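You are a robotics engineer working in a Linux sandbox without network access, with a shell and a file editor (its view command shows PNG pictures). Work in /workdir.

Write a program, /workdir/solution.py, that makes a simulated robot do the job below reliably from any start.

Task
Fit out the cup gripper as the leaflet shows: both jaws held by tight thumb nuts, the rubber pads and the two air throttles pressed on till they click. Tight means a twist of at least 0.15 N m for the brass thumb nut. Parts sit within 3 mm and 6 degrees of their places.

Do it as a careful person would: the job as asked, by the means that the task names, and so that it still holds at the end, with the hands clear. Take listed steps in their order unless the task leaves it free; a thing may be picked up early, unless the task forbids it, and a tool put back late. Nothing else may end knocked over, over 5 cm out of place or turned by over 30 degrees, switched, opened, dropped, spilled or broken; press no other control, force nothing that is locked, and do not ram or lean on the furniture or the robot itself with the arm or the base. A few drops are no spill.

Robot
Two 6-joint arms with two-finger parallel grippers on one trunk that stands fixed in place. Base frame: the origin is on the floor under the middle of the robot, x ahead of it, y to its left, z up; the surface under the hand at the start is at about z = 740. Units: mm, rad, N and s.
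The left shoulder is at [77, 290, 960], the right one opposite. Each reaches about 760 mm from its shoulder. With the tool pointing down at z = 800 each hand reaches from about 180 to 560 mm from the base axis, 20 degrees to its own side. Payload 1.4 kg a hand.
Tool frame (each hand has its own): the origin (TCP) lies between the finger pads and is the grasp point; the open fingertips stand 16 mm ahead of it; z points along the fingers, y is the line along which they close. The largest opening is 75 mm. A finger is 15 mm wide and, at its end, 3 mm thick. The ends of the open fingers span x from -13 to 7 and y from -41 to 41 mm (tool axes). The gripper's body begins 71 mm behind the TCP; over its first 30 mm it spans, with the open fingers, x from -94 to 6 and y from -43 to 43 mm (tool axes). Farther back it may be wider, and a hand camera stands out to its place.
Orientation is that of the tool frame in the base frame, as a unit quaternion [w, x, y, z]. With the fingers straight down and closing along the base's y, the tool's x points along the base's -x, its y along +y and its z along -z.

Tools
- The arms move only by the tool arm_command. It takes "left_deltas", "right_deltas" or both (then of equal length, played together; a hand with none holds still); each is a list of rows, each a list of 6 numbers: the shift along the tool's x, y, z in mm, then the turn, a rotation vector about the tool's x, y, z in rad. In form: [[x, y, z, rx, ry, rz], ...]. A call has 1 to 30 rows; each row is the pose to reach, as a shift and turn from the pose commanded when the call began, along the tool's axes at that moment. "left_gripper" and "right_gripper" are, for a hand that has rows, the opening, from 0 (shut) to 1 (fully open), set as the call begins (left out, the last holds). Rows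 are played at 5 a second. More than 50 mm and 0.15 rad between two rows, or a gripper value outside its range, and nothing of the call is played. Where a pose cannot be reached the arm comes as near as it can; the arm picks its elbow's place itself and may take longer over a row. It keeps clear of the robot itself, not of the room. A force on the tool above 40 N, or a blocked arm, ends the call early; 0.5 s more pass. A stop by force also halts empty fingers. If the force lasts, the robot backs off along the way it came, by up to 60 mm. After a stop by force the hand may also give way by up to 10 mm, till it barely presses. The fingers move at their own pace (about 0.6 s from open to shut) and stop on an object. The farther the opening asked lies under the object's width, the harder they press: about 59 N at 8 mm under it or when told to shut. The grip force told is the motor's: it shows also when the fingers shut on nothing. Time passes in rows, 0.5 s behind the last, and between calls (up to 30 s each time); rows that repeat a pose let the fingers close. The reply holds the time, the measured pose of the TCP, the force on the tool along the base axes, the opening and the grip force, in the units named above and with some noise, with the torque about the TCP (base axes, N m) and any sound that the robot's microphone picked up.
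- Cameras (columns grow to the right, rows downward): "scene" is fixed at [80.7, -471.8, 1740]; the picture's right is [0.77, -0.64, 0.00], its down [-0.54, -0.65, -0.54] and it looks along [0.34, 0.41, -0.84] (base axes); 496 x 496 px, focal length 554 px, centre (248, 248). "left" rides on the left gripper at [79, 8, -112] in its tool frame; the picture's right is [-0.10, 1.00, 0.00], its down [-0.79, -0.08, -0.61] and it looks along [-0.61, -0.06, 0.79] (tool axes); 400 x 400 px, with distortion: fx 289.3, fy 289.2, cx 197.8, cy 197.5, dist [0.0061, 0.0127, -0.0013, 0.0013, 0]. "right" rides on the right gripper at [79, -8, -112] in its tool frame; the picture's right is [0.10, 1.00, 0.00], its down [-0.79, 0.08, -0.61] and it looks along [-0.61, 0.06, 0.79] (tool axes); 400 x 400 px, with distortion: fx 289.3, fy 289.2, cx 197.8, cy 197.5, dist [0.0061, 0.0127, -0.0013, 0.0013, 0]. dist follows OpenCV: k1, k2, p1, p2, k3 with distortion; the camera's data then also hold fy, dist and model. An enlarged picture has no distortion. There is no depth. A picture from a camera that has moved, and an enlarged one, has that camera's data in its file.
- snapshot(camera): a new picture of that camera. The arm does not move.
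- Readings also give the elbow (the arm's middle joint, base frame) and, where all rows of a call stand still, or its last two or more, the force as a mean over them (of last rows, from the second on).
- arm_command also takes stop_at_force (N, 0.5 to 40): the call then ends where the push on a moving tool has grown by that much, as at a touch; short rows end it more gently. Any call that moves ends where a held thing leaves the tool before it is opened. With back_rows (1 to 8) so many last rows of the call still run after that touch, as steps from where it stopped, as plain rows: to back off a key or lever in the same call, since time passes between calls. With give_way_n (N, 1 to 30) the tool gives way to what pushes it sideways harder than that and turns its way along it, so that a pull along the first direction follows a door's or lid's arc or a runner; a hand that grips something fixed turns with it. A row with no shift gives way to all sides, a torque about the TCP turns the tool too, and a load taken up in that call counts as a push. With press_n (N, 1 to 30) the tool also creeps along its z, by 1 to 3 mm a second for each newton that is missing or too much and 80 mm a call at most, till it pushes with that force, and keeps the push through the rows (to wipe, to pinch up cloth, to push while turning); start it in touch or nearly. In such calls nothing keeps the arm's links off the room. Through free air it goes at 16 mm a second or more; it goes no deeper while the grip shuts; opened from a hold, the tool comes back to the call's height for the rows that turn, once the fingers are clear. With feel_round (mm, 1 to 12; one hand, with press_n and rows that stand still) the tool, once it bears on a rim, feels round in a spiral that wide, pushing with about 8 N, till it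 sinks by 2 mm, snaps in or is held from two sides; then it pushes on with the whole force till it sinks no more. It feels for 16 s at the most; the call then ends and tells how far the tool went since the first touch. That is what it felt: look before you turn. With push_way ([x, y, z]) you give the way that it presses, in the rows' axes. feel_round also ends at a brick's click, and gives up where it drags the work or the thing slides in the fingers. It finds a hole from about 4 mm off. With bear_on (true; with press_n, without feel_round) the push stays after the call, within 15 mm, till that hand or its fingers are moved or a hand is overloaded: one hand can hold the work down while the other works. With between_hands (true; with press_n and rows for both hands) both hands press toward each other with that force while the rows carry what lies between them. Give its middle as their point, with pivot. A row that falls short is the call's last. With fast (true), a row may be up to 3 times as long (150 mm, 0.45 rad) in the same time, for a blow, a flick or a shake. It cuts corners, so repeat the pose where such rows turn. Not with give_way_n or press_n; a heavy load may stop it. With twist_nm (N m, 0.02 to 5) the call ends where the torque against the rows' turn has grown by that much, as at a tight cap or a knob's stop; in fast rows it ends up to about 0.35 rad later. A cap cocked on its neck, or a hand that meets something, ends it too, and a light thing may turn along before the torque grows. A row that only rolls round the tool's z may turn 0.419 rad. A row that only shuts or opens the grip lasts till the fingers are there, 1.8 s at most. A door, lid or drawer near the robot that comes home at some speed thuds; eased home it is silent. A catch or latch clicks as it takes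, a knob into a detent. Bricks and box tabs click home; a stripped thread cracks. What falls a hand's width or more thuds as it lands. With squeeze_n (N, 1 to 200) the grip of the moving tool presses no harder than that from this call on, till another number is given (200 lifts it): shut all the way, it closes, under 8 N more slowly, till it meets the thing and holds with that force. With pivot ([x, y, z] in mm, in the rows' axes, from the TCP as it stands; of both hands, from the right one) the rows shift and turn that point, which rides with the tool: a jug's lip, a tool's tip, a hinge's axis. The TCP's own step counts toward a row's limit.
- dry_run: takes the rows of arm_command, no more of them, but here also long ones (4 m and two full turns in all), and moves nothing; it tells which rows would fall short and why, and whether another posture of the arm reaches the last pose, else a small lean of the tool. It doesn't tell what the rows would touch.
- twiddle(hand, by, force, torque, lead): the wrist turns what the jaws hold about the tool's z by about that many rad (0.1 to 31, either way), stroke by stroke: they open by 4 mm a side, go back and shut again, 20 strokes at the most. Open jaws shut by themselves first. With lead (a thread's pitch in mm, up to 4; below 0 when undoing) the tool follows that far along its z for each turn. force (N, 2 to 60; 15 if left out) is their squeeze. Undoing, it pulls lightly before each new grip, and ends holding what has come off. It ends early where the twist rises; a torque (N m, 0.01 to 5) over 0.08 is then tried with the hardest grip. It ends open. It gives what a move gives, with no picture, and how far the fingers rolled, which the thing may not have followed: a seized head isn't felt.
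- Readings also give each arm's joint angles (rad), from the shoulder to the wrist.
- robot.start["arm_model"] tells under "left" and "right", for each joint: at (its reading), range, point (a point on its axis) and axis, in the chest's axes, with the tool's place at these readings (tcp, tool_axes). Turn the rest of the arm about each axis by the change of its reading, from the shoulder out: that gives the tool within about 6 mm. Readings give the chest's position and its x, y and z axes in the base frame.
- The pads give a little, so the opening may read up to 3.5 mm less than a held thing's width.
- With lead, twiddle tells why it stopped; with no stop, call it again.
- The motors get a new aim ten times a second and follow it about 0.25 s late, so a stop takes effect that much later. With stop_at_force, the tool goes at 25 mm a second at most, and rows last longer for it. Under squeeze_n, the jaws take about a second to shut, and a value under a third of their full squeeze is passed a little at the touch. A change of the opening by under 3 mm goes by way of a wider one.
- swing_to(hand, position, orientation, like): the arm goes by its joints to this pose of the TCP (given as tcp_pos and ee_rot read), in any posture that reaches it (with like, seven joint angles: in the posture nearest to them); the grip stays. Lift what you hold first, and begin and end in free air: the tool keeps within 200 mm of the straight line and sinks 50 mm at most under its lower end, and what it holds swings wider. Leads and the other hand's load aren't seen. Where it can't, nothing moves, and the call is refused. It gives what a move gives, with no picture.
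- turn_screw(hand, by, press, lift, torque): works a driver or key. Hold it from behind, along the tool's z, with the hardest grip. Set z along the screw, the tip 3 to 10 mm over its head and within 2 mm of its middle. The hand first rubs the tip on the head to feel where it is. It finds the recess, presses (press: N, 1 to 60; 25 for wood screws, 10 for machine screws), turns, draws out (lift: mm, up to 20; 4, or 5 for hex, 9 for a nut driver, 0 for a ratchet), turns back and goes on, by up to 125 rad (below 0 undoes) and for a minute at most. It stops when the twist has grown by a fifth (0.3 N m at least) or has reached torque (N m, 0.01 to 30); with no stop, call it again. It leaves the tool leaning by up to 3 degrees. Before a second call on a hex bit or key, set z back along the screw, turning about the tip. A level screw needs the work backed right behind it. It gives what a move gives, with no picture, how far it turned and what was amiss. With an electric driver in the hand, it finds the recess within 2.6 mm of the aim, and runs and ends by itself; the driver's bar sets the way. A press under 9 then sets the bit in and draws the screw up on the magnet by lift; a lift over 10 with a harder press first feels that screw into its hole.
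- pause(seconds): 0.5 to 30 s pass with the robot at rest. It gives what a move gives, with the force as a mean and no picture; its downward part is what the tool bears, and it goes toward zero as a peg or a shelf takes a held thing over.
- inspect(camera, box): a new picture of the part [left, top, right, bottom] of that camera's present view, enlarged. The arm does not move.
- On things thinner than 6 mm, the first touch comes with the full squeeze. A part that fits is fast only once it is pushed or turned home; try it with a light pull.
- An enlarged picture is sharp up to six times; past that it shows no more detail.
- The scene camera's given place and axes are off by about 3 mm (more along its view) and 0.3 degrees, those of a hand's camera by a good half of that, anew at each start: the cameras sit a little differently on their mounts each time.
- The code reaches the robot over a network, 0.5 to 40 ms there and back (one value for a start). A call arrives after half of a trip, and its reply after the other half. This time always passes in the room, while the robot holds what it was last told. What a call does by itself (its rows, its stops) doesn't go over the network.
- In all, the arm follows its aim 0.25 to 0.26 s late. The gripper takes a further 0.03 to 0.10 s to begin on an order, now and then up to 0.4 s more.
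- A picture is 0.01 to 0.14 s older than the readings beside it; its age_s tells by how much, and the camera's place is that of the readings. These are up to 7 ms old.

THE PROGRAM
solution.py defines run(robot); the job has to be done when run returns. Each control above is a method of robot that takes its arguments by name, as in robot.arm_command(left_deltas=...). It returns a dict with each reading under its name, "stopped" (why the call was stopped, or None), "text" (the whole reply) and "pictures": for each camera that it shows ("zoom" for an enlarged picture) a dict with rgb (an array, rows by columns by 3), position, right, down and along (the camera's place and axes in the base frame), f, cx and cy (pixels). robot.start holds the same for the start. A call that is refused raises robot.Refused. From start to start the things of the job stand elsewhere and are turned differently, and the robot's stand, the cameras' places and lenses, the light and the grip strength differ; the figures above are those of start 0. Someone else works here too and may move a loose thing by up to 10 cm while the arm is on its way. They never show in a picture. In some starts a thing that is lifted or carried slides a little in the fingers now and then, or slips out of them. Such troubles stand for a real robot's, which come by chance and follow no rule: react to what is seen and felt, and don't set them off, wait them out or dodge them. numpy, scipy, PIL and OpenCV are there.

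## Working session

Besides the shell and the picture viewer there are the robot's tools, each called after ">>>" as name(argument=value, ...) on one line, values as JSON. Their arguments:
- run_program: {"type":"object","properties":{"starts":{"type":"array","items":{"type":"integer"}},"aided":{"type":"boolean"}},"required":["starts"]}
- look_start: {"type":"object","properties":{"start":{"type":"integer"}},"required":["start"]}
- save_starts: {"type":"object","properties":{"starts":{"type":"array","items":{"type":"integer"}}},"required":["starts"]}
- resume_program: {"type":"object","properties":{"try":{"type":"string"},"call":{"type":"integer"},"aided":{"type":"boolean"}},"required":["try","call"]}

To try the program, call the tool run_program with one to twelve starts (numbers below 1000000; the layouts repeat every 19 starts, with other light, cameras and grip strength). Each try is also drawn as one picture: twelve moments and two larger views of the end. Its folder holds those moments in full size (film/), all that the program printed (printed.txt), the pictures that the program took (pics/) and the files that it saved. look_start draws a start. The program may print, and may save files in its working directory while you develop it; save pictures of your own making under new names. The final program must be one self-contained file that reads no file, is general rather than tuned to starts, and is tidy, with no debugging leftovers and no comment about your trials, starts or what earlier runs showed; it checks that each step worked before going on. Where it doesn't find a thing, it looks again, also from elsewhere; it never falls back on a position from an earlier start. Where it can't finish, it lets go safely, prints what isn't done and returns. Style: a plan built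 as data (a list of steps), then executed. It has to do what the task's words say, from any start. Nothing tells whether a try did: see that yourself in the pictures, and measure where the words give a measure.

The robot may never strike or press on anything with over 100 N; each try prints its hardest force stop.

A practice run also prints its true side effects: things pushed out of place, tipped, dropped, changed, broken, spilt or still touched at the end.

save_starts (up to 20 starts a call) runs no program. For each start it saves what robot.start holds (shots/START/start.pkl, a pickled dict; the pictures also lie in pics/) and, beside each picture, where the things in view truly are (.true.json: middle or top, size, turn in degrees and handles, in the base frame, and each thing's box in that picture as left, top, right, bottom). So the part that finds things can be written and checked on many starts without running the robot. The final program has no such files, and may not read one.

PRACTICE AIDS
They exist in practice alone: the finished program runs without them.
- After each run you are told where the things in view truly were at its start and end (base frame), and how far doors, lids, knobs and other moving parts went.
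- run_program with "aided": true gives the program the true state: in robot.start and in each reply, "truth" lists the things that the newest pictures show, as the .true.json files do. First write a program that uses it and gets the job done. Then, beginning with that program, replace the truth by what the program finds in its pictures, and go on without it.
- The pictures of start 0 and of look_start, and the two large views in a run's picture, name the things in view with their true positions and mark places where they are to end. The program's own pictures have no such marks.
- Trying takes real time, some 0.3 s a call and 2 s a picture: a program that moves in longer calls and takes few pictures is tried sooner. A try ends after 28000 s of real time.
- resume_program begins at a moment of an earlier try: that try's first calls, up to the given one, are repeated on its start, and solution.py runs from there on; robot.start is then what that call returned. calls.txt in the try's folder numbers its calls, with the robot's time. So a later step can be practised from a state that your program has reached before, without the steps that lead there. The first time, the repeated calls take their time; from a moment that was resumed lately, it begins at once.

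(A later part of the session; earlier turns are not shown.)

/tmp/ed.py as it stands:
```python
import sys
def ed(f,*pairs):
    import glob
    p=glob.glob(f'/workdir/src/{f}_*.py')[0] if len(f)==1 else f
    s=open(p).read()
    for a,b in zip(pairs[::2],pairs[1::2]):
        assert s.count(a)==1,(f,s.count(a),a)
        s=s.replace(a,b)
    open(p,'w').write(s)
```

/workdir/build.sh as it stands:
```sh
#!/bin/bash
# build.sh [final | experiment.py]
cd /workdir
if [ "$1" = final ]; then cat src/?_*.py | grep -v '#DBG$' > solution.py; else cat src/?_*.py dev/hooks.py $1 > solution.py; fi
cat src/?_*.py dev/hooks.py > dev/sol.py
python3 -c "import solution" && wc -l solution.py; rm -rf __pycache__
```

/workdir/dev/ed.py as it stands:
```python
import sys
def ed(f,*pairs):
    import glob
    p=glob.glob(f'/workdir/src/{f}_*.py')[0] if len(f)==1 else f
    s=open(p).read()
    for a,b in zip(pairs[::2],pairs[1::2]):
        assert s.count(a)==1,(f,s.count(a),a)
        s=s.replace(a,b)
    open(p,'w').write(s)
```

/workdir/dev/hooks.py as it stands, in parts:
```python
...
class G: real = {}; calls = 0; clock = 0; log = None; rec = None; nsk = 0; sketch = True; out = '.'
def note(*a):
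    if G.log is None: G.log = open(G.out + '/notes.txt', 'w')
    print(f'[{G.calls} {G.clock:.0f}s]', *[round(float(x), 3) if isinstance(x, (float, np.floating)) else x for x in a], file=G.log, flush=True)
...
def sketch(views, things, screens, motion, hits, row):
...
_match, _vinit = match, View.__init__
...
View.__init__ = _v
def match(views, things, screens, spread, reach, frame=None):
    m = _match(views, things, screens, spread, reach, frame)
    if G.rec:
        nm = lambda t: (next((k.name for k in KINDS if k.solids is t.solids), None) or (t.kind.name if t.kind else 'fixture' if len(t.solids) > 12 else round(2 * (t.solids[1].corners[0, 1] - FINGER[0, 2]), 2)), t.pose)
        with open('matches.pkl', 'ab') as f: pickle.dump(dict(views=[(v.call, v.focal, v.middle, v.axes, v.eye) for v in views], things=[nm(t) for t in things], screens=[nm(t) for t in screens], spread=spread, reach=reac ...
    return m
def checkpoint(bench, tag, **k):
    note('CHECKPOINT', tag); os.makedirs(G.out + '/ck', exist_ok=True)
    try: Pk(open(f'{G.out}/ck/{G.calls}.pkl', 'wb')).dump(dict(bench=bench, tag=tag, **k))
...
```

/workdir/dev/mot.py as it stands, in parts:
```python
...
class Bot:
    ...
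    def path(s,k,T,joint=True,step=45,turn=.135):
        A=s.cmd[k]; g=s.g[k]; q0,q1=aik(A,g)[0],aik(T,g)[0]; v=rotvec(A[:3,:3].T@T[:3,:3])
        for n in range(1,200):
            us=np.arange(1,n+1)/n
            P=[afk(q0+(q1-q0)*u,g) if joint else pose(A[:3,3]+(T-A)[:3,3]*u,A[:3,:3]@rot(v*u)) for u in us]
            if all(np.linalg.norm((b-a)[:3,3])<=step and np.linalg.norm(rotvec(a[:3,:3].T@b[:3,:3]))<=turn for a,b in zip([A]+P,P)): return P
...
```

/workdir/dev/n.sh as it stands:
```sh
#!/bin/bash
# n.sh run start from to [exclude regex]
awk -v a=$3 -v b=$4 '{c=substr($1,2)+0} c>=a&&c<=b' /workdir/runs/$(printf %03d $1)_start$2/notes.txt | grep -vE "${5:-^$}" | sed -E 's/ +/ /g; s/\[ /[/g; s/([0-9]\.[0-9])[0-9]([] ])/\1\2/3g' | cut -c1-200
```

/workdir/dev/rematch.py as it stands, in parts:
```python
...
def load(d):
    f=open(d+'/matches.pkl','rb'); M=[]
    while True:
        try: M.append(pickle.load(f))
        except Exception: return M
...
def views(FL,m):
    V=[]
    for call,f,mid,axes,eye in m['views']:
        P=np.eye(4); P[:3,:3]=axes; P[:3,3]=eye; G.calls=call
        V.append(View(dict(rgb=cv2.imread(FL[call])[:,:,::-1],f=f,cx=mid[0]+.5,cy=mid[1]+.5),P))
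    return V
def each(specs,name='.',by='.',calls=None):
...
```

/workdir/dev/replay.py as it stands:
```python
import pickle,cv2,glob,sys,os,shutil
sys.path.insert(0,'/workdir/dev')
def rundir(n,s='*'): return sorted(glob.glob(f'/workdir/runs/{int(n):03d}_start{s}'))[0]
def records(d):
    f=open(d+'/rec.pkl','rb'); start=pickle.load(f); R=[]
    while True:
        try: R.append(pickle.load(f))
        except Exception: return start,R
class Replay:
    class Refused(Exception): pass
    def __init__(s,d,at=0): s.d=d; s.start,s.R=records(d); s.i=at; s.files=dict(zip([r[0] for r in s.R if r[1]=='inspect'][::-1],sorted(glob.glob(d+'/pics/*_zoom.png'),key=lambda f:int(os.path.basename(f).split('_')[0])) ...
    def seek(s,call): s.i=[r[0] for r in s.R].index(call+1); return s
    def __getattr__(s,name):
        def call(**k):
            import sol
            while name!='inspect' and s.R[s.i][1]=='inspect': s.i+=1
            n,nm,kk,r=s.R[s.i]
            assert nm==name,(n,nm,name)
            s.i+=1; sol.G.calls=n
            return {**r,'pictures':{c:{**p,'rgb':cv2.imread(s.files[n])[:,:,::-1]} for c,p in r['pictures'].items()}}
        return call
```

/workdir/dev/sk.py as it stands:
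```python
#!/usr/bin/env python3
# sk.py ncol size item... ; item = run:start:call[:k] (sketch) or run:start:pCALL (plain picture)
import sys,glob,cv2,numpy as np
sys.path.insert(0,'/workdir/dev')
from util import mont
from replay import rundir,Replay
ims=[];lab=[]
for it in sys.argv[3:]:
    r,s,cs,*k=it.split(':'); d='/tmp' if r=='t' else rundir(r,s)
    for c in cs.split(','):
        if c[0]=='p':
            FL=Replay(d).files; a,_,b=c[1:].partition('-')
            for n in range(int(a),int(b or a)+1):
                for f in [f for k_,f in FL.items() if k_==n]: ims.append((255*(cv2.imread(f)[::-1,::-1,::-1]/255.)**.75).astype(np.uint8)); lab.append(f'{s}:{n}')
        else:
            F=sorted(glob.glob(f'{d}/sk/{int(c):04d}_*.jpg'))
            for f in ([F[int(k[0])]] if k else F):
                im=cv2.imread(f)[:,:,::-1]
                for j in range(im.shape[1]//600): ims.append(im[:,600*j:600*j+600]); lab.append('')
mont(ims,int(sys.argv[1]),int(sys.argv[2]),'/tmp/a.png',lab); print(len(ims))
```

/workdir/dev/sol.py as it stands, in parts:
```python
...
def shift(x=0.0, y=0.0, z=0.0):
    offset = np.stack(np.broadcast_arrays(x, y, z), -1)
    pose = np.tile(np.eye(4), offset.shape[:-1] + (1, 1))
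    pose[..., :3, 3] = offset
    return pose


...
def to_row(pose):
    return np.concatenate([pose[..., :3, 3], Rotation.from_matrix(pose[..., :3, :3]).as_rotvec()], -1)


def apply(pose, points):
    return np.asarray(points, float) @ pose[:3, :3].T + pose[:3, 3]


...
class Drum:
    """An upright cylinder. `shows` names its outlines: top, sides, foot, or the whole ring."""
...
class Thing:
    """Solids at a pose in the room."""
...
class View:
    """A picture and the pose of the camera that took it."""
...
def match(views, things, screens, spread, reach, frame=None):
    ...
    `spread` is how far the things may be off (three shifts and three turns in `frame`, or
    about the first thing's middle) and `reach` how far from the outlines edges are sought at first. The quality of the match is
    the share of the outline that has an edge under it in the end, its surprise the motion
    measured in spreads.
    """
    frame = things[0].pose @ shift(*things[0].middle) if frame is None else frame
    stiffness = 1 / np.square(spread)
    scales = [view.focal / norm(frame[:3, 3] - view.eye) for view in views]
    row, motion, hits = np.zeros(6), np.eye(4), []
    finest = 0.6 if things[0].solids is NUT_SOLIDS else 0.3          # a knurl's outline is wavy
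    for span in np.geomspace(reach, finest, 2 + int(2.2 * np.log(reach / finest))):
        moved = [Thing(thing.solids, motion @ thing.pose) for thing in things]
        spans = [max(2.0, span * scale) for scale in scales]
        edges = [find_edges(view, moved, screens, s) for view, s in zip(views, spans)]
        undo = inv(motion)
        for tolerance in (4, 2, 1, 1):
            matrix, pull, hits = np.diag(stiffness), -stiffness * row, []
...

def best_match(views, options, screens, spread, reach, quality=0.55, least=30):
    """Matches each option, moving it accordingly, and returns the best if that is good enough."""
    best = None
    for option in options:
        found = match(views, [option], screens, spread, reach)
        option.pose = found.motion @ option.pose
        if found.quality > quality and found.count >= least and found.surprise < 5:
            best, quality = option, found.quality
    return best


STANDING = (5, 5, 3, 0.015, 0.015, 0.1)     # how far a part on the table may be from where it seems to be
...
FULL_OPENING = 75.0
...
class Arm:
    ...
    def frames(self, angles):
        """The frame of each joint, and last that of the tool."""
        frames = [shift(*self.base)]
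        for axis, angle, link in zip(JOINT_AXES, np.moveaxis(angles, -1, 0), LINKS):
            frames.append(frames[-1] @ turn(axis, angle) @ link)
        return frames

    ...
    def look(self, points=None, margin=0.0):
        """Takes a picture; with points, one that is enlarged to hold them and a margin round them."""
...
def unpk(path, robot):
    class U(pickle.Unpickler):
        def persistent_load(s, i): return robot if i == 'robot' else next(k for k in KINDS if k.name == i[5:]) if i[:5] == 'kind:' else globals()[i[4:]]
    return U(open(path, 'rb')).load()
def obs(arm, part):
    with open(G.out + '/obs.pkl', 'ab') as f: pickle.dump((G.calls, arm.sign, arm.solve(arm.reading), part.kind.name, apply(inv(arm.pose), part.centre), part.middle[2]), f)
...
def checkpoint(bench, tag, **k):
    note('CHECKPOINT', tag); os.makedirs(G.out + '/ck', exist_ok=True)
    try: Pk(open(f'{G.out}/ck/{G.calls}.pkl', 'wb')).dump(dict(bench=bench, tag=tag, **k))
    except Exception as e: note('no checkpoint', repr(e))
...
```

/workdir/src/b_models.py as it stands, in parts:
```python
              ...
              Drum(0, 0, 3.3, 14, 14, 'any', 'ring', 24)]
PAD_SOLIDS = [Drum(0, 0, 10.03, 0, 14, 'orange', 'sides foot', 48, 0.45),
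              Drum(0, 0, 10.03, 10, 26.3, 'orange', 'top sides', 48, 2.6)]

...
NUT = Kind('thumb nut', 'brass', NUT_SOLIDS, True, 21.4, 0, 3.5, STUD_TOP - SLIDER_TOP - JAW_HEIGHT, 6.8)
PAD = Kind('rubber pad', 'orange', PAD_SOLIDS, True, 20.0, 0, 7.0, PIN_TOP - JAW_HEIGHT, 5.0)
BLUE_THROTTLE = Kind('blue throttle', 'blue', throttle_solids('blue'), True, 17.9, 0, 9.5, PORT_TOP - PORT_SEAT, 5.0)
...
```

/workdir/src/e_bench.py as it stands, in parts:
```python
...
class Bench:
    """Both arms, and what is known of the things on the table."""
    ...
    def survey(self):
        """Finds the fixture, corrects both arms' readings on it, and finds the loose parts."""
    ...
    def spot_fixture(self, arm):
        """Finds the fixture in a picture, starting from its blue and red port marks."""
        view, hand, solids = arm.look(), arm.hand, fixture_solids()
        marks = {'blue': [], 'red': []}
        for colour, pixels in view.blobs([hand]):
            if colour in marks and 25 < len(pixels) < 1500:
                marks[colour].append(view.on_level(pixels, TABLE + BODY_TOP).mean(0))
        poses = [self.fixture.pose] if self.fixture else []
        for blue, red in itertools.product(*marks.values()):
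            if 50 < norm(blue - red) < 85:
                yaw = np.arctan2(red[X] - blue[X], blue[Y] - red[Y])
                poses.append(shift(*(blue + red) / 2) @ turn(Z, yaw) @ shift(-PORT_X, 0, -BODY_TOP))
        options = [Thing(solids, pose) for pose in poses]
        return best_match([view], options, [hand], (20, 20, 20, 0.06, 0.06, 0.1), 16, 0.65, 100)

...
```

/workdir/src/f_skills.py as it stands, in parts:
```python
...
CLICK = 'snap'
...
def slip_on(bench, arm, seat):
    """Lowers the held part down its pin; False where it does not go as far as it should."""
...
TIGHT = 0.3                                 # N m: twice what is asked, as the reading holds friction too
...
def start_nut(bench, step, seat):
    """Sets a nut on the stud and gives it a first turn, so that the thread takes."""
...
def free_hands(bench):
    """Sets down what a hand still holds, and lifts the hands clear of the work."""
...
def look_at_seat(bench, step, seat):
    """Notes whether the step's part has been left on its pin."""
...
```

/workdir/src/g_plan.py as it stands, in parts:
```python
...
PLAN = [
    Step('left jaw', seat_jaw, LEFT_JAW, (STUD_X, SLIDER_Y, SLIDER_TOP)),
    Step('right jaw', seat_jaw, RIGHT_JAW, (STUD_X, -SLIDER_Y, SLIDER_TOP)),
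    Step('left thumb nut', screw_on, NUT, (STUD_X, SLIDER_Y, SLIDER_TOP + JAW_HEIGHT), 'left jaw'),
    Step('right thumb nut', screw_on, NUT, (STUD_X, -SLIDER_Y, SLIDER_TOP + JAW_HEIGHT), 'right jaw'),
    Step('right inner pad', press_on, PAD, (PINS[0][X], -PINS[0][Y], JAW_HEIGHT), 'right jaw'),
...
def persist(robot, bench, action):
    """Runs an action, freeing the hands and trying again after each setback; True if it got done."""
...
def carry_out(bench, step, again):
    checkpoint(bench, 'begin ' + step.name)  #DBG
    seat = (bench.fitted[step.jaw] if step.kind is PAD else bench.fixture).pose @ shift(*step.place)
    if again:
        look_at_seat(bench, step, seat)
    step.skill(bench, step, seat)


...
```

```bash
cd /workdir/dev && python3 - <<'E'
from ed import ed
ed('b','''[Drum(0, 0, 10.03, 0, 14, 'orange', 'sides foot', 48, 0.45),
              Drum(0, 0, 10.03, 10, 26.3, 'orange', 'top sides', 48, 2.6)]''','''[Drum(0, 0, 9.83, 0, 14, 'orange', 'sides foot', 48, 0.4),
              Drum(0, 0, 9.83, 10, 25.55, 'orange', 'top sides', 48, 2.4)]''','True, 20.0, 0, 7.0','True, 19.7, 0, 7.0')
ed('c','''def match(views, things, screens, spread, reach, frame=None):
    """Finds the rigid motion that lays the things' outlines on the edges in the views.

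    `spread` is how far the things may be off (three shifts and three turns in `frame`, or
    about the first thing's middle) and `reach` how far from the outlines edges are sought at first. The quality of the match is
    the share of the outline that has an edge under it in the end, its surprise the motion
    measured in spreads.
    """''','''def match(views, things, screens, spread, reach, frame=None, motion=np.eye(4)):
    """Finds the rigid motion that lays the things' outlines on the edges in the views.

    `spread` is how far the things may be off (three shifts and three turns in `frame`, or about
    the first thing's middle) and `reach` how far from the outlines edges are sought at first.
    The quality of the match is the share of the outline that has an edge under it in the end,
    its surprise the motion measured in spreads.
    """''',
'row, motion, hits = np.zeros(6), np.eye(4), []','row, hits = to_row(inv(frame) @ motion @ frame), []',
'''def best_match(views, options, screens, spread, reach, quality=0.55, least=30):
    """Matches each option, moving it accordingly, and returns the best if that is good enough."""
    best = None
    for option in options:
        found = match(views, [option], screens, spread, reach)
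''','''def search(views, things, screens, spread, reach, frame=None):
    """Matches things and, while the outcome is doubtful, starts again from there and from round about."""
    best = match(views, things, screens, spread, reach, frame)
    around = [shift(*step * reach * axis) for axis in views[0].axes.T[:2] for step in (1.6, -1.6)]
    for start in (None, *around, None):
        if best.quality < 0.8:
            found = match(views, things, screens, spread, reach, frame, best.motion if start is None else start)
            best = found if found.quality > best.quality + 0.02 else best
    return best


def best_match(views, options, screens, spread, reach, quality=0.55, least=30, method=match):
    """Matches each option, moving it accordingly, and returns the best if that is good enough."""
    best = None
    for option in options:
        found = method(views, [option], screens, spread, reach)
''')
ed('e','(20, 20, 20, 0.06, 0.06, 0.1), 16, 0.65, 100)','(20, 20, 20, 0.06, 0.06, 0.1), 16, 0.78, 100, search)')
ed('hooks.py','''def match(views, things, screens, spread, reach, frame=None):
    m = _match(views, things, screens, spread, reach, frame)
    if G.rec:''','''def match(views, things, screens, spread, reach, frame=None, *start):
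    sk, G.sketch = G.sketch, G.sketch and not start
    m = _match(views, things, screens, spread, reach, frame, *start); G.sketch = sk
    if start:
        if m.quality > G.q + .02: note('search', G.q, '->', m.quality); G.q = m.quality; sketch(views, things, screens, m.motion, [m.quality] * max(20, m.count), np.zeros(6))
    else: G.q = m.quality
    if G.rec and not start:''')
E
cd .. && ./build.sh && cat > /tmp/p2.py <<'E'
import sys,time; sys.path.insert(0,'/workdir/dev')
from rematch import *
G.sketch=False; G.log=open('/dev/null','w')
for d,m,V,T,S in each('20:*','fixture','spot_fixture'):
    t=time.time(); n=search(V,T,S,m['spread'],m['reach'],m['frame']); print(d[-1],G.calls,f"{m['m'][1]:.2f}>{n.quality:.2f} s{n.surprise:.1f}",end=' | ')
print()
for d,m,V,T,S in each('20:*','.','pick best_match|take_bearings'):
    if m['m'][1]<.66:
        t=time.time(); n=search(V,T,S,m['spread'],m['reach'],m['frame']); print(d[-1],G.calls,m['things'][0][0],f"{m['m'][1]:.2f}>{n.quality:.2f} s{n.surprise:.1f} {time.time()-t:.1f}s",end=' | ')
E
python3 /tmp/p2.py
```

```text
1488 solution.py
1 8 0.38>0.38 s0.9 | 1 8 0.93>0.93 s0.5 | 1 10 0.96>0.96 s0.1 | 1 10 0.96>0.96 s0.5 | 1 10 0.26>0.34 s2.4 | 1 17 0.90>0.90 s0.1 | 1 17 0.35>0.35 s0.4 | 1 17 0.90>0.90 s0.2 | 1 22 0.93>0.93 s0.2 | 1 22 0.93>0.93 s0.2 | 1 22 0.33>0.36 s1.7 | 1 22 0.26>0.35 s1.7 | 1 42 0.98>0.98 s0.7 | 1 42 0.39>0.39 s0.6 | 1 42 0.98>0.98 s0.9 | 1 42 0.29>0.36 s1.9 | 1 42 0.30>0.30 s1.1 | 1 47 0.93>0.93 s0.1 | 1 47 0.93>0.93 s0.2 | 1 47 0.29>0.29 s1.4 | 1 47 0.34>0.34 s1.6 | 1 51 0.93>0.93 s0.2 | 1 51 0.93>0.93 s0.1 | 1 51 0.39>0.39 s1.0 | 2 8 0.26>0.33 s1.4 | 2 8 0.99>0.99 s1.1 | 2 8 0.36>0.36 s1.9 | 2 10 0.97>0.97 s0.2 | 2 10 0.39>0.39 s1.0 | 2 18 0.90>0.90 s0.2 | 2 18 0.36>0.36 s0.4 | 2 18 0.31>0.31 s0.4 |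 2 18 0.35>0.35 s0.7 | 2 18 0.90>0.90 s0.4 | 2 21 0.91>0.91 s0.1 | 2 21 0.39>0.39 s0.6 | 2 21 0.43>0.43 s0.5 | 2 21 0.31>0.41 s1.3 | 2 21 0.29>0.40 s1.7 | 2 42 0.28>0.89 s1.6 | 2 42 0.50>0.89 s3.7 | 2 42 0.35>0.41 s1.9 | 2 42 0.19>0.32 s2.5 | 2 44 0.38>0.93 s1.4 | 2 44 0.66>0.66 s1.8 | 2 44 0.23>0.34 s2.2 | 2 44 0.28>0.28 s1.1 | 2 44 0.19>0.31 s2.5 | 2 44 0.31>0.34 s1.5 | 2 49 0.90>0.90 s1.8 | 2 49 0.90>0.90 s1.8 | 2 49 0.38>0.38 s2.7 | 2 49 0.29>0.29 s1.6 | 3 8 0.33>0.44 s2.1 | 3 8 0.24>0.29 s1.0 | 3 8 0.38>0.38 s1.1 | 3 8 0.35>0.37 s1.7 | 3 8 0.84>0.84 s2.0 | 3 10 0.89>0.89 s0.2 | 3 10 0.31>0.31 s2.3 | 3 10 0.22>0.22 s0.6 | 3 10 0.27>0.27 s1.0 | 3 10 0.24>0.32 s2.5 | 3 10 0.28>0.35 s1.9 | 3 10 0.89>0.89 s1.6 | 3 10 0.39>0.39 s0.9 | 3 15 0.90>0.90 s0.1 | 3 15 0.27>0.32 s1.3 | 3 15 0.90>0.90 s0.1 | 3 19 0.90>0.90 s0.1 | 3 19 0.24>0.27 s2.0 | 3 19 0.28>0.34 s1.4 | 3 36 0.93>0.93 s1.0 | 3 36 0.93>0.93 s0.4 | 3 36 0.26>0.26 s0.7 | 3 41 0.94>0.94 s0.1 | 3 41 0.94>0.94 s0.2 | 3 41 0.33>0.33 s1.0 | 3 41 0.40>0.40 s1.4 | 3 44 0.90>0.90 s0.1 | 3 44 0.90>0.90 s0.1 | 4 8 0.30>0.33 s2.0 | 4 8 0.44>0.44 s2.4 | 4 8 0.91>0.91 s2.4 | 4 8 0.33>0.33 s1.3 | 4 10 0.88>0.88 s0.2 | 4 10 0.22>0.31 s1.1 | 4 10 0.48>0.48 s0.4 | 4 10 0.41>0.41 s0.8 | 4 10 0.20>0.26 s1.0 | 4 10 0.30>0.36 s1.7 | 4 10 0.28>0.28 s1.5 | 4 10 0.89>0.89 s2.2 | 4 21 0.85>0.85 s0.2 | 4 21 0.22>0.32 s1.3 | 4 21 0.33>0.33 s0.2 | 4 21 0.85>0.85 s0.1 | 4 21 0.41>0.41 s1.3 | 4 26 0.91>0.91 s0.0 | 4 26 0.26>0.33 s2.3 | 4 26 0.27>0.27 s1.1 | 4 26 0.31>0.35 s1.9 | 4 26 0.35>0.35 s0.5 | 4 26 0.43>0.91 s2.1 | 4 26 0.33>0.35 s1.7 | 4 45 0.97>0.97 s0.7 | 4 45 0.31>0.31 s0.8 | 4 45 0.26>0.31 s0.8 | 4 45 0.45>0.45 s1.1 | 4 45 0.24>0.32 s1.2 | 4 55 0.90>0.90 s0.1 | 4 55 0.31>0.31 s0.9 | 4 55 0.24>0.37 s2.3 | 4 55 0.30>0.37 s1.4 | 4 59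 0.88>0.88 s0.1 | 4 59 0.31>0.31 s1.1 | 
1 228 thumb nut 0.27>0.80 s2.5 0.3s | 1 236 thumb nut 0.28>0.80 s2.7 0.2s | 2 68 left jaw 0.12>0.12 s1.4 0.4s | 2 94 left jaw 0.62>0.62 s0.1 0.4s | 2 118 right jaw 0.65>0.65 s0.5 0.3s | 2 124 fixture 0.33>0.47 s3.2 0.7s | 2 145 right jaw 0.19>0.57 s2.4 0.3s | 2 153 right jaw 0.16>0.58 s2.5 0.3s | 2 161 right jaw 0.17>0.54 s2.5 0.5s | 2 169 right jaw 0.18>0.61 s2.6 0.5s | 2 177 right jaw 0.16>0.58 s2.3 0.5s | 2 185 right jaw 0.18>0.56 s2.5 0.5s | 2 193 right jaw 0.14>0.59 s2.4 0.5s | 2 201 right jaw 0.12>0.62 s2.6 0.5s | 2 217 right jaw 0.09>0.57 s2.6 0.5s | 2 225 right jaw 0.18>0.57 s2.4 0.4s | 2 233 right jaw 0.22>0.59 s2.3 0.3s | 2 241 right jaw 0.18>0.56 s2.4 0.5s | 2 249 right jaw 0.19>0.53 s2.3 0.4s | 2 257 right jaw 0.15>0.57 s2.4 0.3s | 2 265 right jaw 0.16>0.56 s2.4 0.3s | 2 273 right jaw 0.18>0.56 s2.4 0.3s | 2 288 right jaw 0.20>0.56 s2.4 0.3s | 2 296 right jaw 0.18>0.57 s2.4 0.3s | 2 304 right jaw 0.33>0.57 s2.2 0.3s | 2 312 right jaw 0.34>0.59 s2.1 0.3s | 2 320 right jaw 0.16>0.57 s2.5 0.4s | 2 328 right jaw 0.16>0.59 s2.5 0.5s | 2 336 right jaw 0.18>0.57 s2.4 0.5s | 2 344 right jaw 0.19>0.59 s2.5 0.5s | 2 360 right jaw 0.17>0.56 s2.4 0.5s | 2 369 right jaw 0.18>0.56 s2.4 0.5s | 2 377 right jaw 0.19>0.56 s2.5 0.5s | 2 385 right jaw 0.15>0.57 s2.3 0.5s | 2 393 right jaw 0.16>0.52 s2.4 0.5s | 2 401 right jaw 0.19>0.54 s2.4 0.5s | 2 409 right jaw 0.18>0.60 s2.5 0.5s | 2 417 right jaw 0.11>0.55 s2.6 0.5s | 2 432 right jaw 0.61>0.61 s2.1 0.5s | 2 434 right jaw 0.62>0.62 s0.4 0.6s | 2 436 right jaw 0.65>0.65 s0.5 0.5s | 2 442 fixture 0.33>0.86 s2.5 1.0s | 3 101 right jaw 0.03>0.03 s0.9 0.5s | 3 128 right jaw 0.66>0.66 s0.4 0.5s | 3 154 thumb nut 0.24>0.81 s3.2 0.3s | 3 282 fixture 0.54>0.54 s2.6 2.5s | 4 249 thumb nut 0.62>0.62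 s0.2 0.5s | 
```

```bash
cd /workdir && cat > /tmp/p3.py <<'E'
import sys,time,glob; sys.path.insert(0,'/workdir/dev')
from rematch import *
for s in (1,2,3,4):
    d=replay.rundir(20,s); ck=sorted(glob.glob(d+'/ck/*.pkl'),key=lambda f:int(f.split('/')[-1][:-4]))[0]
    b=unpk(ck,replay.Replay(d))['bench']
    f=open(d+'/obs.pkl','rb'); O=[]
    while True:
        try: O.append(pickle.load(f))
        except Exception: break
    print('start',s)
    last=None
    for (c,sign,q,nm,p,h),nx in zip(O,O[1:]+[(9999,)]):
        arm=b.arms[sign<0]; T=arm.frames(q+arm.offsets)[-1]; P=apply(T,p)
        if norm(p)<80 and nx[0]-c>2: print(' ',c,arm.side,nm,'reach',round(norm(T[:2,3]-arm.base[:2])),'dz',round(P[2]-h-740,1),q)
E
python3 /tmp/p3.py; dev/n.sh 20 3 268 300 'found'; python3 dev/sk.py 4 400 20:3:282,285 20:3:p279
```

```text
start 1
  70 left left jaw reach 497 dz 2.7 [-0.81  0.82  1.6   0.26  0.04 -0.12]
  95 left right jaw reach 375 dz -0.2 [-0.47  0.55  2.13  0.17 -0.53  0.91]
  115 left right jaw reach 412 dz 0.3 [-0.51  0.59  2.07  0.04 -0.38  0.56]
  143 left thumb nut reach 625 dz 4.5 [-0.66  1.16  1.04  0.24  0.1  -0.16]
  246 left thumb nut reach 614 dz 5.5 [-0.84  1.13  1.07  0.27 -0.04 -0.02]
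  269 left thumb nut reach 603 dz 5.5 [-0.86  1.08  1.18  0.21  0.09 -0.17]
  367 left rubber pad reach 512 dz -2.6 [-0.22  0.9   1.45  0.37  0.18 -0.38]
  434 left rubber pad reach 553 dz -2.3 [-0.12  1.03  1.2   0.45 -0.01  0.01]
  585 left rubber pad reach 472 dz 0.2 [-0.8   0.75  1.74  0.2  -0.04  0.01]
start 2
  79 right left jaw reach 409 dz 0.2 [0.48 0.91 1.43 0.83 0.13 1.06]
  94 left left jaw reach 456 dz -4.3 [-1.03  0.69  1.82  0.09 -0.24  0.52]
  118 left right jaw reach 367 dz -5.7 [-0.28  0.51  2.18  0.06  0.53 -0.99]
  436 left right jaw reach 487 dz -4.5 [-0.88  0.72  1.82 -0.1  -0.1   0.18]
start 3
  63 right left jaw reach 417 dz -1.8 [ 0.32  0.86  1.48  0.66 -0.06  0.35]
  76 left left jaw reach 462 dz 3.6 [-0.97  0.68  1.96 -0.12 -0.35  0.49]
  115 left right jaw reach 461 dz -1.3 [-0.19  0.95  1.31  0.73  0.15 -0.68]
  130 right right jaw reach 442 dz 1.6 [ 0.82  0.65  2.04 -0.19  0.45 -0.66]
  163 right thumb nut reach 458 dz -1.4 [ 0.02  0.92  1.35  0.62 -0.02 -0.07]
  176 left thumb nut reach 578 dz 5.1 [-0.9   0.95  1.49 -0.1   0.05 -0.01]
  276 right thumb nut reach 374 dz -0.7 [-0.06  0.53  2.33 -0.33  0.62 -0.8 ]
  412 left rubber pad reach 626 dz -2.6 [-0.02  1.23  0.85  0.37  0.16 -0.14]
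  484 right rubber pad reach 415 dz -2.3 [ 0.55  0.56  2.13 -0.19 -0.03 -0.04]
  611 right rubber pad reach 539 dz 0.5 [ 0.87  0.91  1.45  0.15 -0.1   0.06]
start 4
  83 left left jaw reach 375 dz 0.4 [-0.85  0.6   1.96  0.39 -0.36  1.09]
  112 left right jaw reach 376 dz -0.1 [-0.14  0.8   1.61  0.71  0.   -0.58]
  126 left right jaw reach 421 dz 1.8 [-1.01  0.77  1.67  0.62  0.5  -1.55]
  156 left thumb nut reach 509 dz 2.1 [-0.81  0.87  1.51  0.24  0.03 -0.15]
  249 left thumb nut reach 463 dz 1.8 [-1.06  0.69  1.91 -0.09  0.   -0.08]
  346 left rubber pad reach 512 dz -1.3 [ 0.08  0.96  1.31  0.45 -0.02  0.  ]
[268 412s] bearings 0.84 219 [2.03 1.9 -0.3] [0.7 -8.0 -1.6]
[268 412s] GAP 0.249 jaw [0.1 -0.42 -14.01 0.7 2.7 1.7]
[268 412s] CHECKPOINT begin right thumb nut
[272 419s] leg thumb nut [12.26 10.2 ] right tilt 0.83 from [437.0 -253.0 737.2] 0.872 to [634.6 -19.4 819.7 ] 1.037 True
[274 423s] pick 0 miss [-1.92 -0.08 -22.0] part [436.6 -252.3 738.7 0. 0.0 0.8]
[276 426s] pick 1 miss [0.5 0.2 1.43] part [436.67 -251.9 739.2 -0. 0. 0.8]
[277 428s] gripped 20.3 49.8
[279 429s] held 0.755 0.795 [-0.1 0.28 0.18 16.5 -5.1 0.4]
[282 434s] bearings 0.54 690 [-0.58 0.9 1.0] [11.0 -15.3 -2.2]
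[282 434s] held 0.656 0.706 [3.66 0.81 -2.2 0.9 163.7 -0.5]
[282 434s] sight [2.2 -0.55 19.74 4.6 178.6 1.9] F [7.3 3.1 0.5]
[285 441s] bearings 0.66 562 [-1.19 -1.0 0.7] [-13.6 5.3 0.7]
[285 441s] held 0.413 0.809 [-4.06 -0.05 1.0 2.1 -74.1 0.0]
[285 441s] sight [-3.2 1.07 7.94 11.7 -77.9 -0.8] F [-5.9 -2. -0.2]
[288 446s] bearings 0.71 566 [1.11 -0.9 0.3] [-0.7 -1.5 0.3]
[288 446s] held 0.795 0.786 [-0. 0. -0.1 0.01 -1.04 0. ]
[288 446s] sight [1.45 -0.16 9.2 -6.8 -3.4 2.1] F [0.4 1.7 -0.2]
[289 449s] lower 4.8 3.5 [0.28 1.69 4.3 5.2 3.0 0.5] F [4.6 1.7 2.7]
[291 449s] bearings 0.66 525 [-0.9 0.11 -1.6] [-1.2 3.7 -0.4]
[291 449s] held 0.735 0.85 [3.05 -0.1 -0.9 -4.9 68.5 1.3]
[291 449s] sight [3.7 0.71 5.08 -2.3 68.6 2.3] F [4.6 1.7 2.7]
[294 451s] bearings 0.71 621 [1.19 0. 1.8] [-0.1 -1.5 -2.5 ]
[294 451s] held 0.827 0.816 [0. 0. -0.06 -0.01 0.0 0. ]
[294 451s] sight [1.86 2.27 12.6 4.9 79.3 4.4] F [-0.8 -0.7 -1.2]
[297 456s] bearings 0.67 558 [-0.7 -0.43 -0.0] [1.7 -1.4 0.9]
[297 456s] held 0.82 0.809 [-0. 0. -0.03 -0.0 0.1 0. ]
[297 456s] sight [-0.57 0.31 7.2 6.7 10.9 -3.2] F [0.3 0. -0.8]
[298 459s] lower 4.8 3.5 [0.77 2.31 4.3 3.3 -1.4 -0.2] F [7.3 1.7 3.1]
[300 459s] bearings 0.67 542 [-1.51 1.3 -1.9] [0. 0.9 0.4]
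[300 459s] held 0.82 0.86 [-0.7 0.0 -0.0 -5.7 0.5 -0.0]
[300 459s] sight [-0.34 0.35 6.2 -3.2 -1.3 -0.7] F [7.3 1.7 3.1]
9
```

View /tmp/a.png

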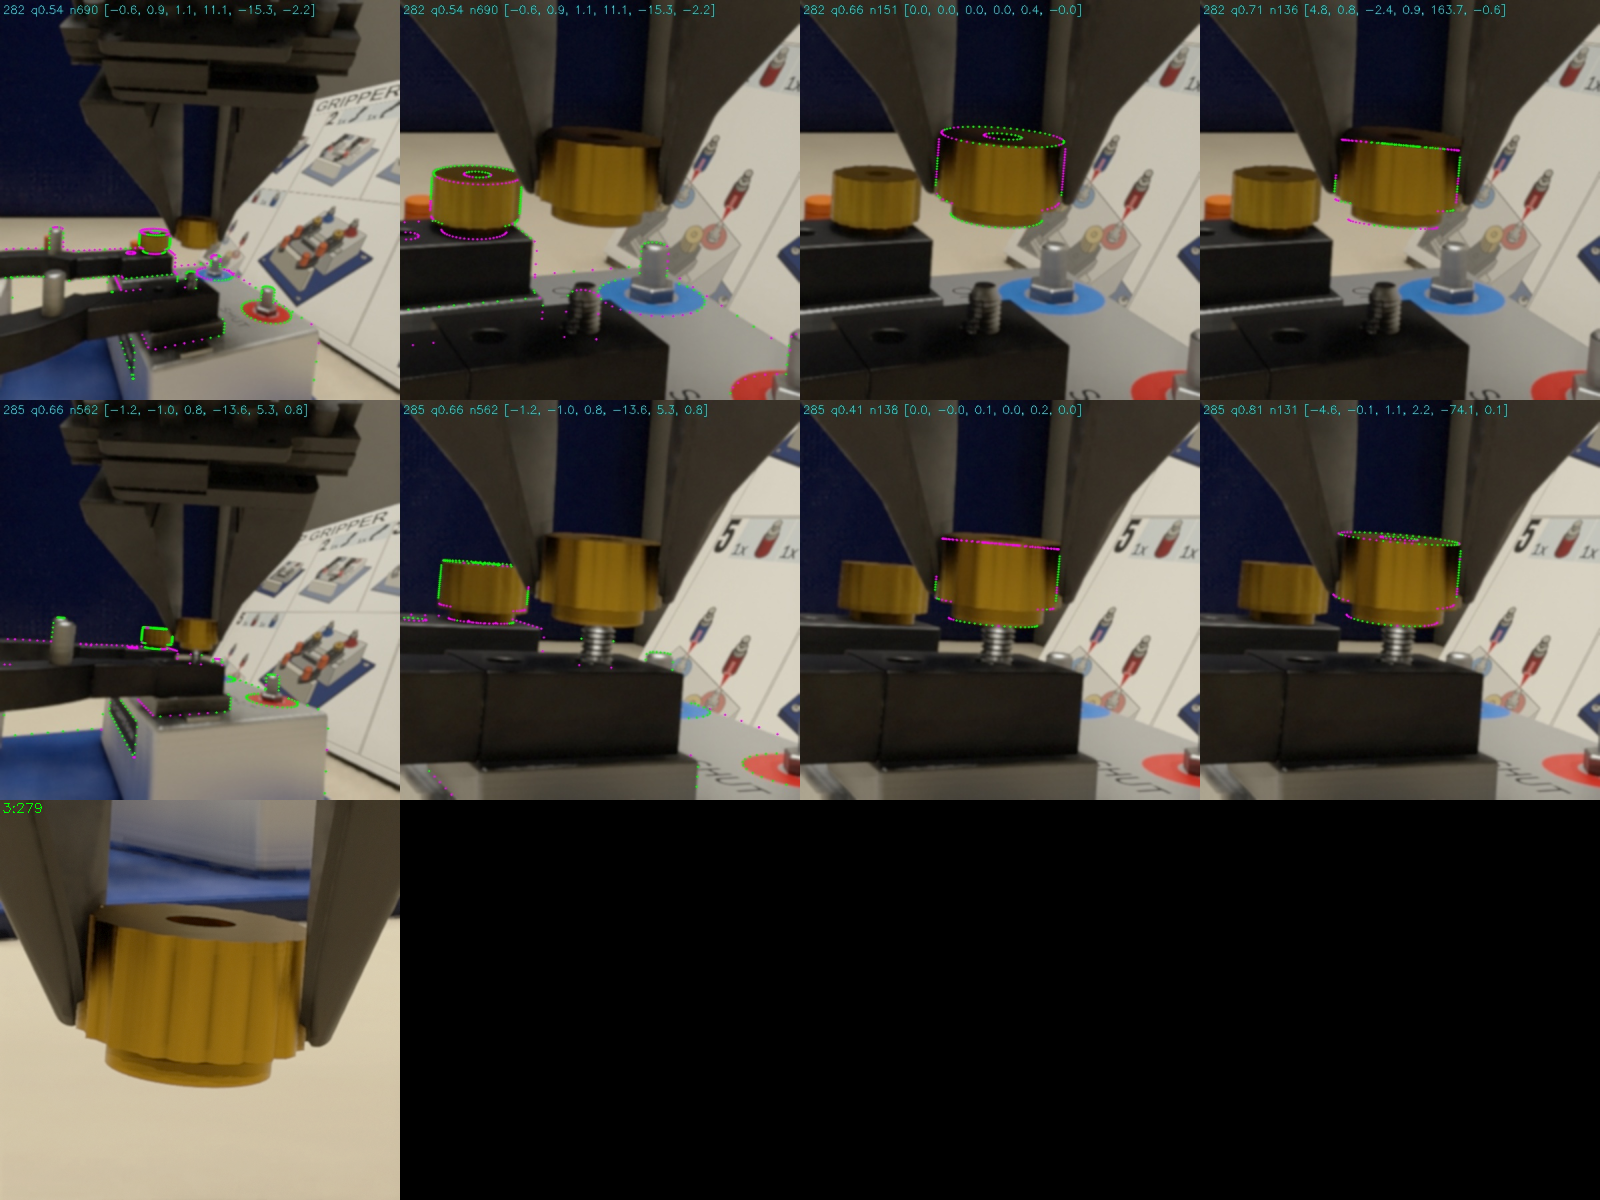

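```bash
cd /workdir/dev && python3 - <<'E'
from ed import ed
ed('c','''        if best.quality < 0.8:
''','''        if best.quality < (0.8 if start is None else 0.6):
''')
ed('d','''self.opening, self.heard = FULL_OPENING, \'\'
''','''self.opening = FULL_OPENING
        self.clicked = False                # whether the part last handled was heard to click on
''','''            self.heard += str(self.reply.get('heard', ''))
            if 'heard' in self.reply: note('HEARD', self.reply['heard'])  #DBG
''','''            self.listen(self.reply)
''','''    # kinematics
''','''    def listen(self, reply):
        sounds = str(reply.get('heard', ''))
        if sounds: note('HEARD', sounds)  #DBG
        if 'snap' in sounds or 'pop' in sounds:
            self.clicked = sounds.rfind('snap') > sounds.rfind('pop')

    # kinematics
''','''        return View(reply['pictures']['zoom']''','''        self.listen(reply)
        return View(reply['pictures']['zoom']''')
ed('f',"CLICK = 'snap'\n","",
'''best_match([arm.look(part.points, 10)], [Thing(kind.solids, part.pose)], screens, STANDING, 7, 0.55)
''','''best_match([view], [Thing(kind.solids, part.pose)], screens, STANDING, 7, 0.45, method=search)
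''','''if other is not part)]
        seen =''','''if other is not part)]
        view = arm.look(part.points, 10 if stage else 18)
        seen =''',
"    arm.heard = ''\n    held","    held",
"    found = slid if slid.quality > np.clip(0.7, kept.quality, kept.quality + 0.15) else kept","    found = slid if slid.quality - 0.06 * slid.surprise > kept.quality else kept",
"found = match(views, [bench.fixture","found = search(views, [bench.fixture",
"arm.held, arm.heard = Thing(kind.solids, inv(arm.pose) @ leg.start, kind), ''","arm.held = Thing(kind.solids, inv(arm.pose) @ leg.start, kind)",
"slip_on(bench, arm, seat) or CLICK in arm.heard","slip_on(bench, arm, seat) or arm.clicked",
"while CLICK not in arm.heard and","while not arm.clicked and",
"2.5 if CLICK in arm.heard else 0.8","4.0 if arm.clicked else 1.5",
"if arm.held and CLICK not in arm.heard:","if arm.held and not arm.clicked:",
'''            if min(twists[-2:]) >= TIGHT or (len(twists) > 3 and max(twists) < TIGHT / 2):''','''            if sorted(twists)[-2] >= TIGHT or (len(twists) > 3 and max(twists) < TIGHT / 2):''',
"TIGHT = 0.3                                 # N m: twice what is asked, as the reading holds friction too","TIGHT = 0.28                                # N m: well over what is asked, as the reading holds friction too",
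)
ed('g','''    if again:
        look_at_seat(bench, step, seat)
''','''    if again:
        look_at_seat(bench, step, seat)
    for arm in bench.arms:
        arm.clicked = False
''')
E
cd .. && cat > dev/x_part.py <<'E'


def nut_only(bench, step, seat):
    if step.name not in bench.fitted:
        bench.fitted[step.name] = start_nut(bench, step, seat)
    bench.fast += [bench.fitted[step.jaw]]


def experiment(robot):
    global ATTEMPTS
    ATTEMPTS = 3
    bench = Bench(robot)
    if persist(robot, bench, lambda again: bench.survey()):
        for step in PLAN:
            if 'outer' in step.name or (step.jaw and step.jaw not in bench.fitted): continue
            if step.kind is NUT: step = step._replace(skill=nut_only)
            if not persist(robot, bench, lambda again: carry_out(bench, step, again)):
                print('FAILED', step.name); persist(robot, bench, lambda again: free_hands(bench))
    checkpoint(bench, 'end')
E
./build.sh dev/x_part.py && python3 dev/fake.py 5 dev/x_part.py && python3 dev/fake.py 10; nproc
```

```text
1515 solution.py
begin left jaw 37; Setback: the left jaw is not where it was put
begin left jaw 65; 2Traceback (most recent call last):
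  File "/workdir/dev/fake.py", line 37, in <module>
    if len(sys.argv)>2: exec(open(sys.argv[2]).read(),sol.__dict__); sol.experiment(R)
                                                                     ~~~~~~~~~~~~~~^^^
  File "<string>", line 17, in experiment
  File "/workdir/dev/sol.py", line 1405, in persist
    action(attempt > 0)
    ~~~~~~^^^^^^^^^^^^^
  File "<string>", line 17, in <lambda>
  File "/workdir/dev/sol.py", line 1420, in carry_out
    step.skill(bench, step, seat)
    ~~~~~~~~~~^^^^^^^^^^^^^^^^^^^
  File "/workdir/dev/sol.py", line 1218, in seat_jaw
    bench.fitted[step.name] = leave(bench, *bring(bench, step, seat), NUDGE, ON_SLIDER, 2.5)
                                            ~~~~~^^^^^^^^^^^^^^^^^^^
  File "/workdir/dev/sol.py", line 1176, in bring
    leg = fetch(bench, kind, seat)
  File "/workdir/dev/sol.py", line 1086, in fetch
    part = part or bench.find(kind)
                   ~~~~~~~~~~^^^^^^
  File "/workdir/dev/fake.py", line 35, in <lambda>
    Bench.find=lambda b,kind:min([p for p in b.loose if p.kind is kind],key=lambda p:norm(p.centre-b.fixture.centre))
                             ~~~^^^^^^^^^^^^^^^^^^^^^^^^^^^^^^^^^^^^^^^^^^^^^^^^^^^^^^^^^^^^^^^^^^^^^^^^^^^^^^^^^^^^^
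ValueError: min() iterable argument is empty
```

```bash
cd /workdir/dev && python3 - <<'E'
from ed import ed
ed('c','least=30, method=match):','least=30, insist=False):','found = method(views,','found = (search if insist else match)(views,')
ed('e','0.78, 100, search)','0.78, 100, True)')
ed('f','0.45, method=search)','0.45, insist=True)')
ed('g','''        arm.clicked = False
''','''        arm.clicked &= step.name in bench.fitted
''')
E
cd ..; ./build.sh dev/x_part.py && python3 dev/fake.py 5 dev/x_part.py && python3 dev/fake.py 10
```

```text
1515 solution.py
begin left jaw 37; begin right jaw 61; begin left thumb nut 92; begin right thumb nut 121; begin right inner pad 150; begin left inner pad 177; begin blue throttle 199; begin red throttle 246; end 272; ok 204 calls 272 s 90 pictures
begin left jaw 37; begin right jaw 89; begin left thumb nut 119; near 223; begin right thumb nut 232; near 337; begin right inner pad 346; begin right outer pad 373; begin left inner pad 396; begin left outer pad 419; begin blue throttle 443; begin red throttle 471; Traceback (most recent call last):
  File "/workdir/dev/fake.py", line 38, in <module>
    else: sol._run(R)
          ~~~~~~~~^^^
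  File "/workdir/dev/sol.py", line 1426, in run
    while left and persist(robot, bench, lambda again: carry_out(bench, left[0], again)):
                   ~~~~~~~^^^^^^^^^^^^^^^^^^^^^^^^^^^^^^^^^^^^^^^^^^^^^^^^^^^^^^^^^^^^^^
  File "/workdir/dev/sol.py", line 1405, in persist
    action(attempt > 0)
    ~~~~~~^^^^^^^^^^^^^
  File "/workdir/dev/sol.py", line 1426, in <lambda>
    while left and persist(robot, bench, lambda again: carry_out(bench, left[0], again)):
                                                       ~~~~~~~~~^^^^^^^^^^^^^^^^^^^^^^^
  File "/workdir/dev/sol.py", line 1420, in carry_out
    step.skill(bench, step, seat)
    ~~~~~~~~~~^^^^^^^^^^^^^^^^^^^
  File "/workdir/dev/sol.py", line 1235, in press_on
    arm, seat = bring(bench, step, seat)
                ~~~~~^^^^^^^^^^^^^^^^^^^
  File "/workdir/dev/sol.py", line 1176, in bring
    leg = fetch(bench, kind, seat)
  File "/workdir/dev/sol.py", line 1086, in fetch
    part = part or bench.find(kind)
                   ~~~~~~~~~~^^^^^^
  File "/workdir/dev/fake.py", line 35, in <lambda>
    Bench.find=lambda b,kind:min([p for p in b.loose if p.kind is kind],key=lambda p:norm(p.centre-b.fixture.centre))
                             ~~~^^^^^^^^^^^^^^^^^^^^^^^^^^^^^^^^^^^^^^^^^^^^^^^^^^^^^^^^^^^^^^^^^^^^^^^^^^^^^^^^^^^^^
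ValueError: min() iterable argument is empty
```

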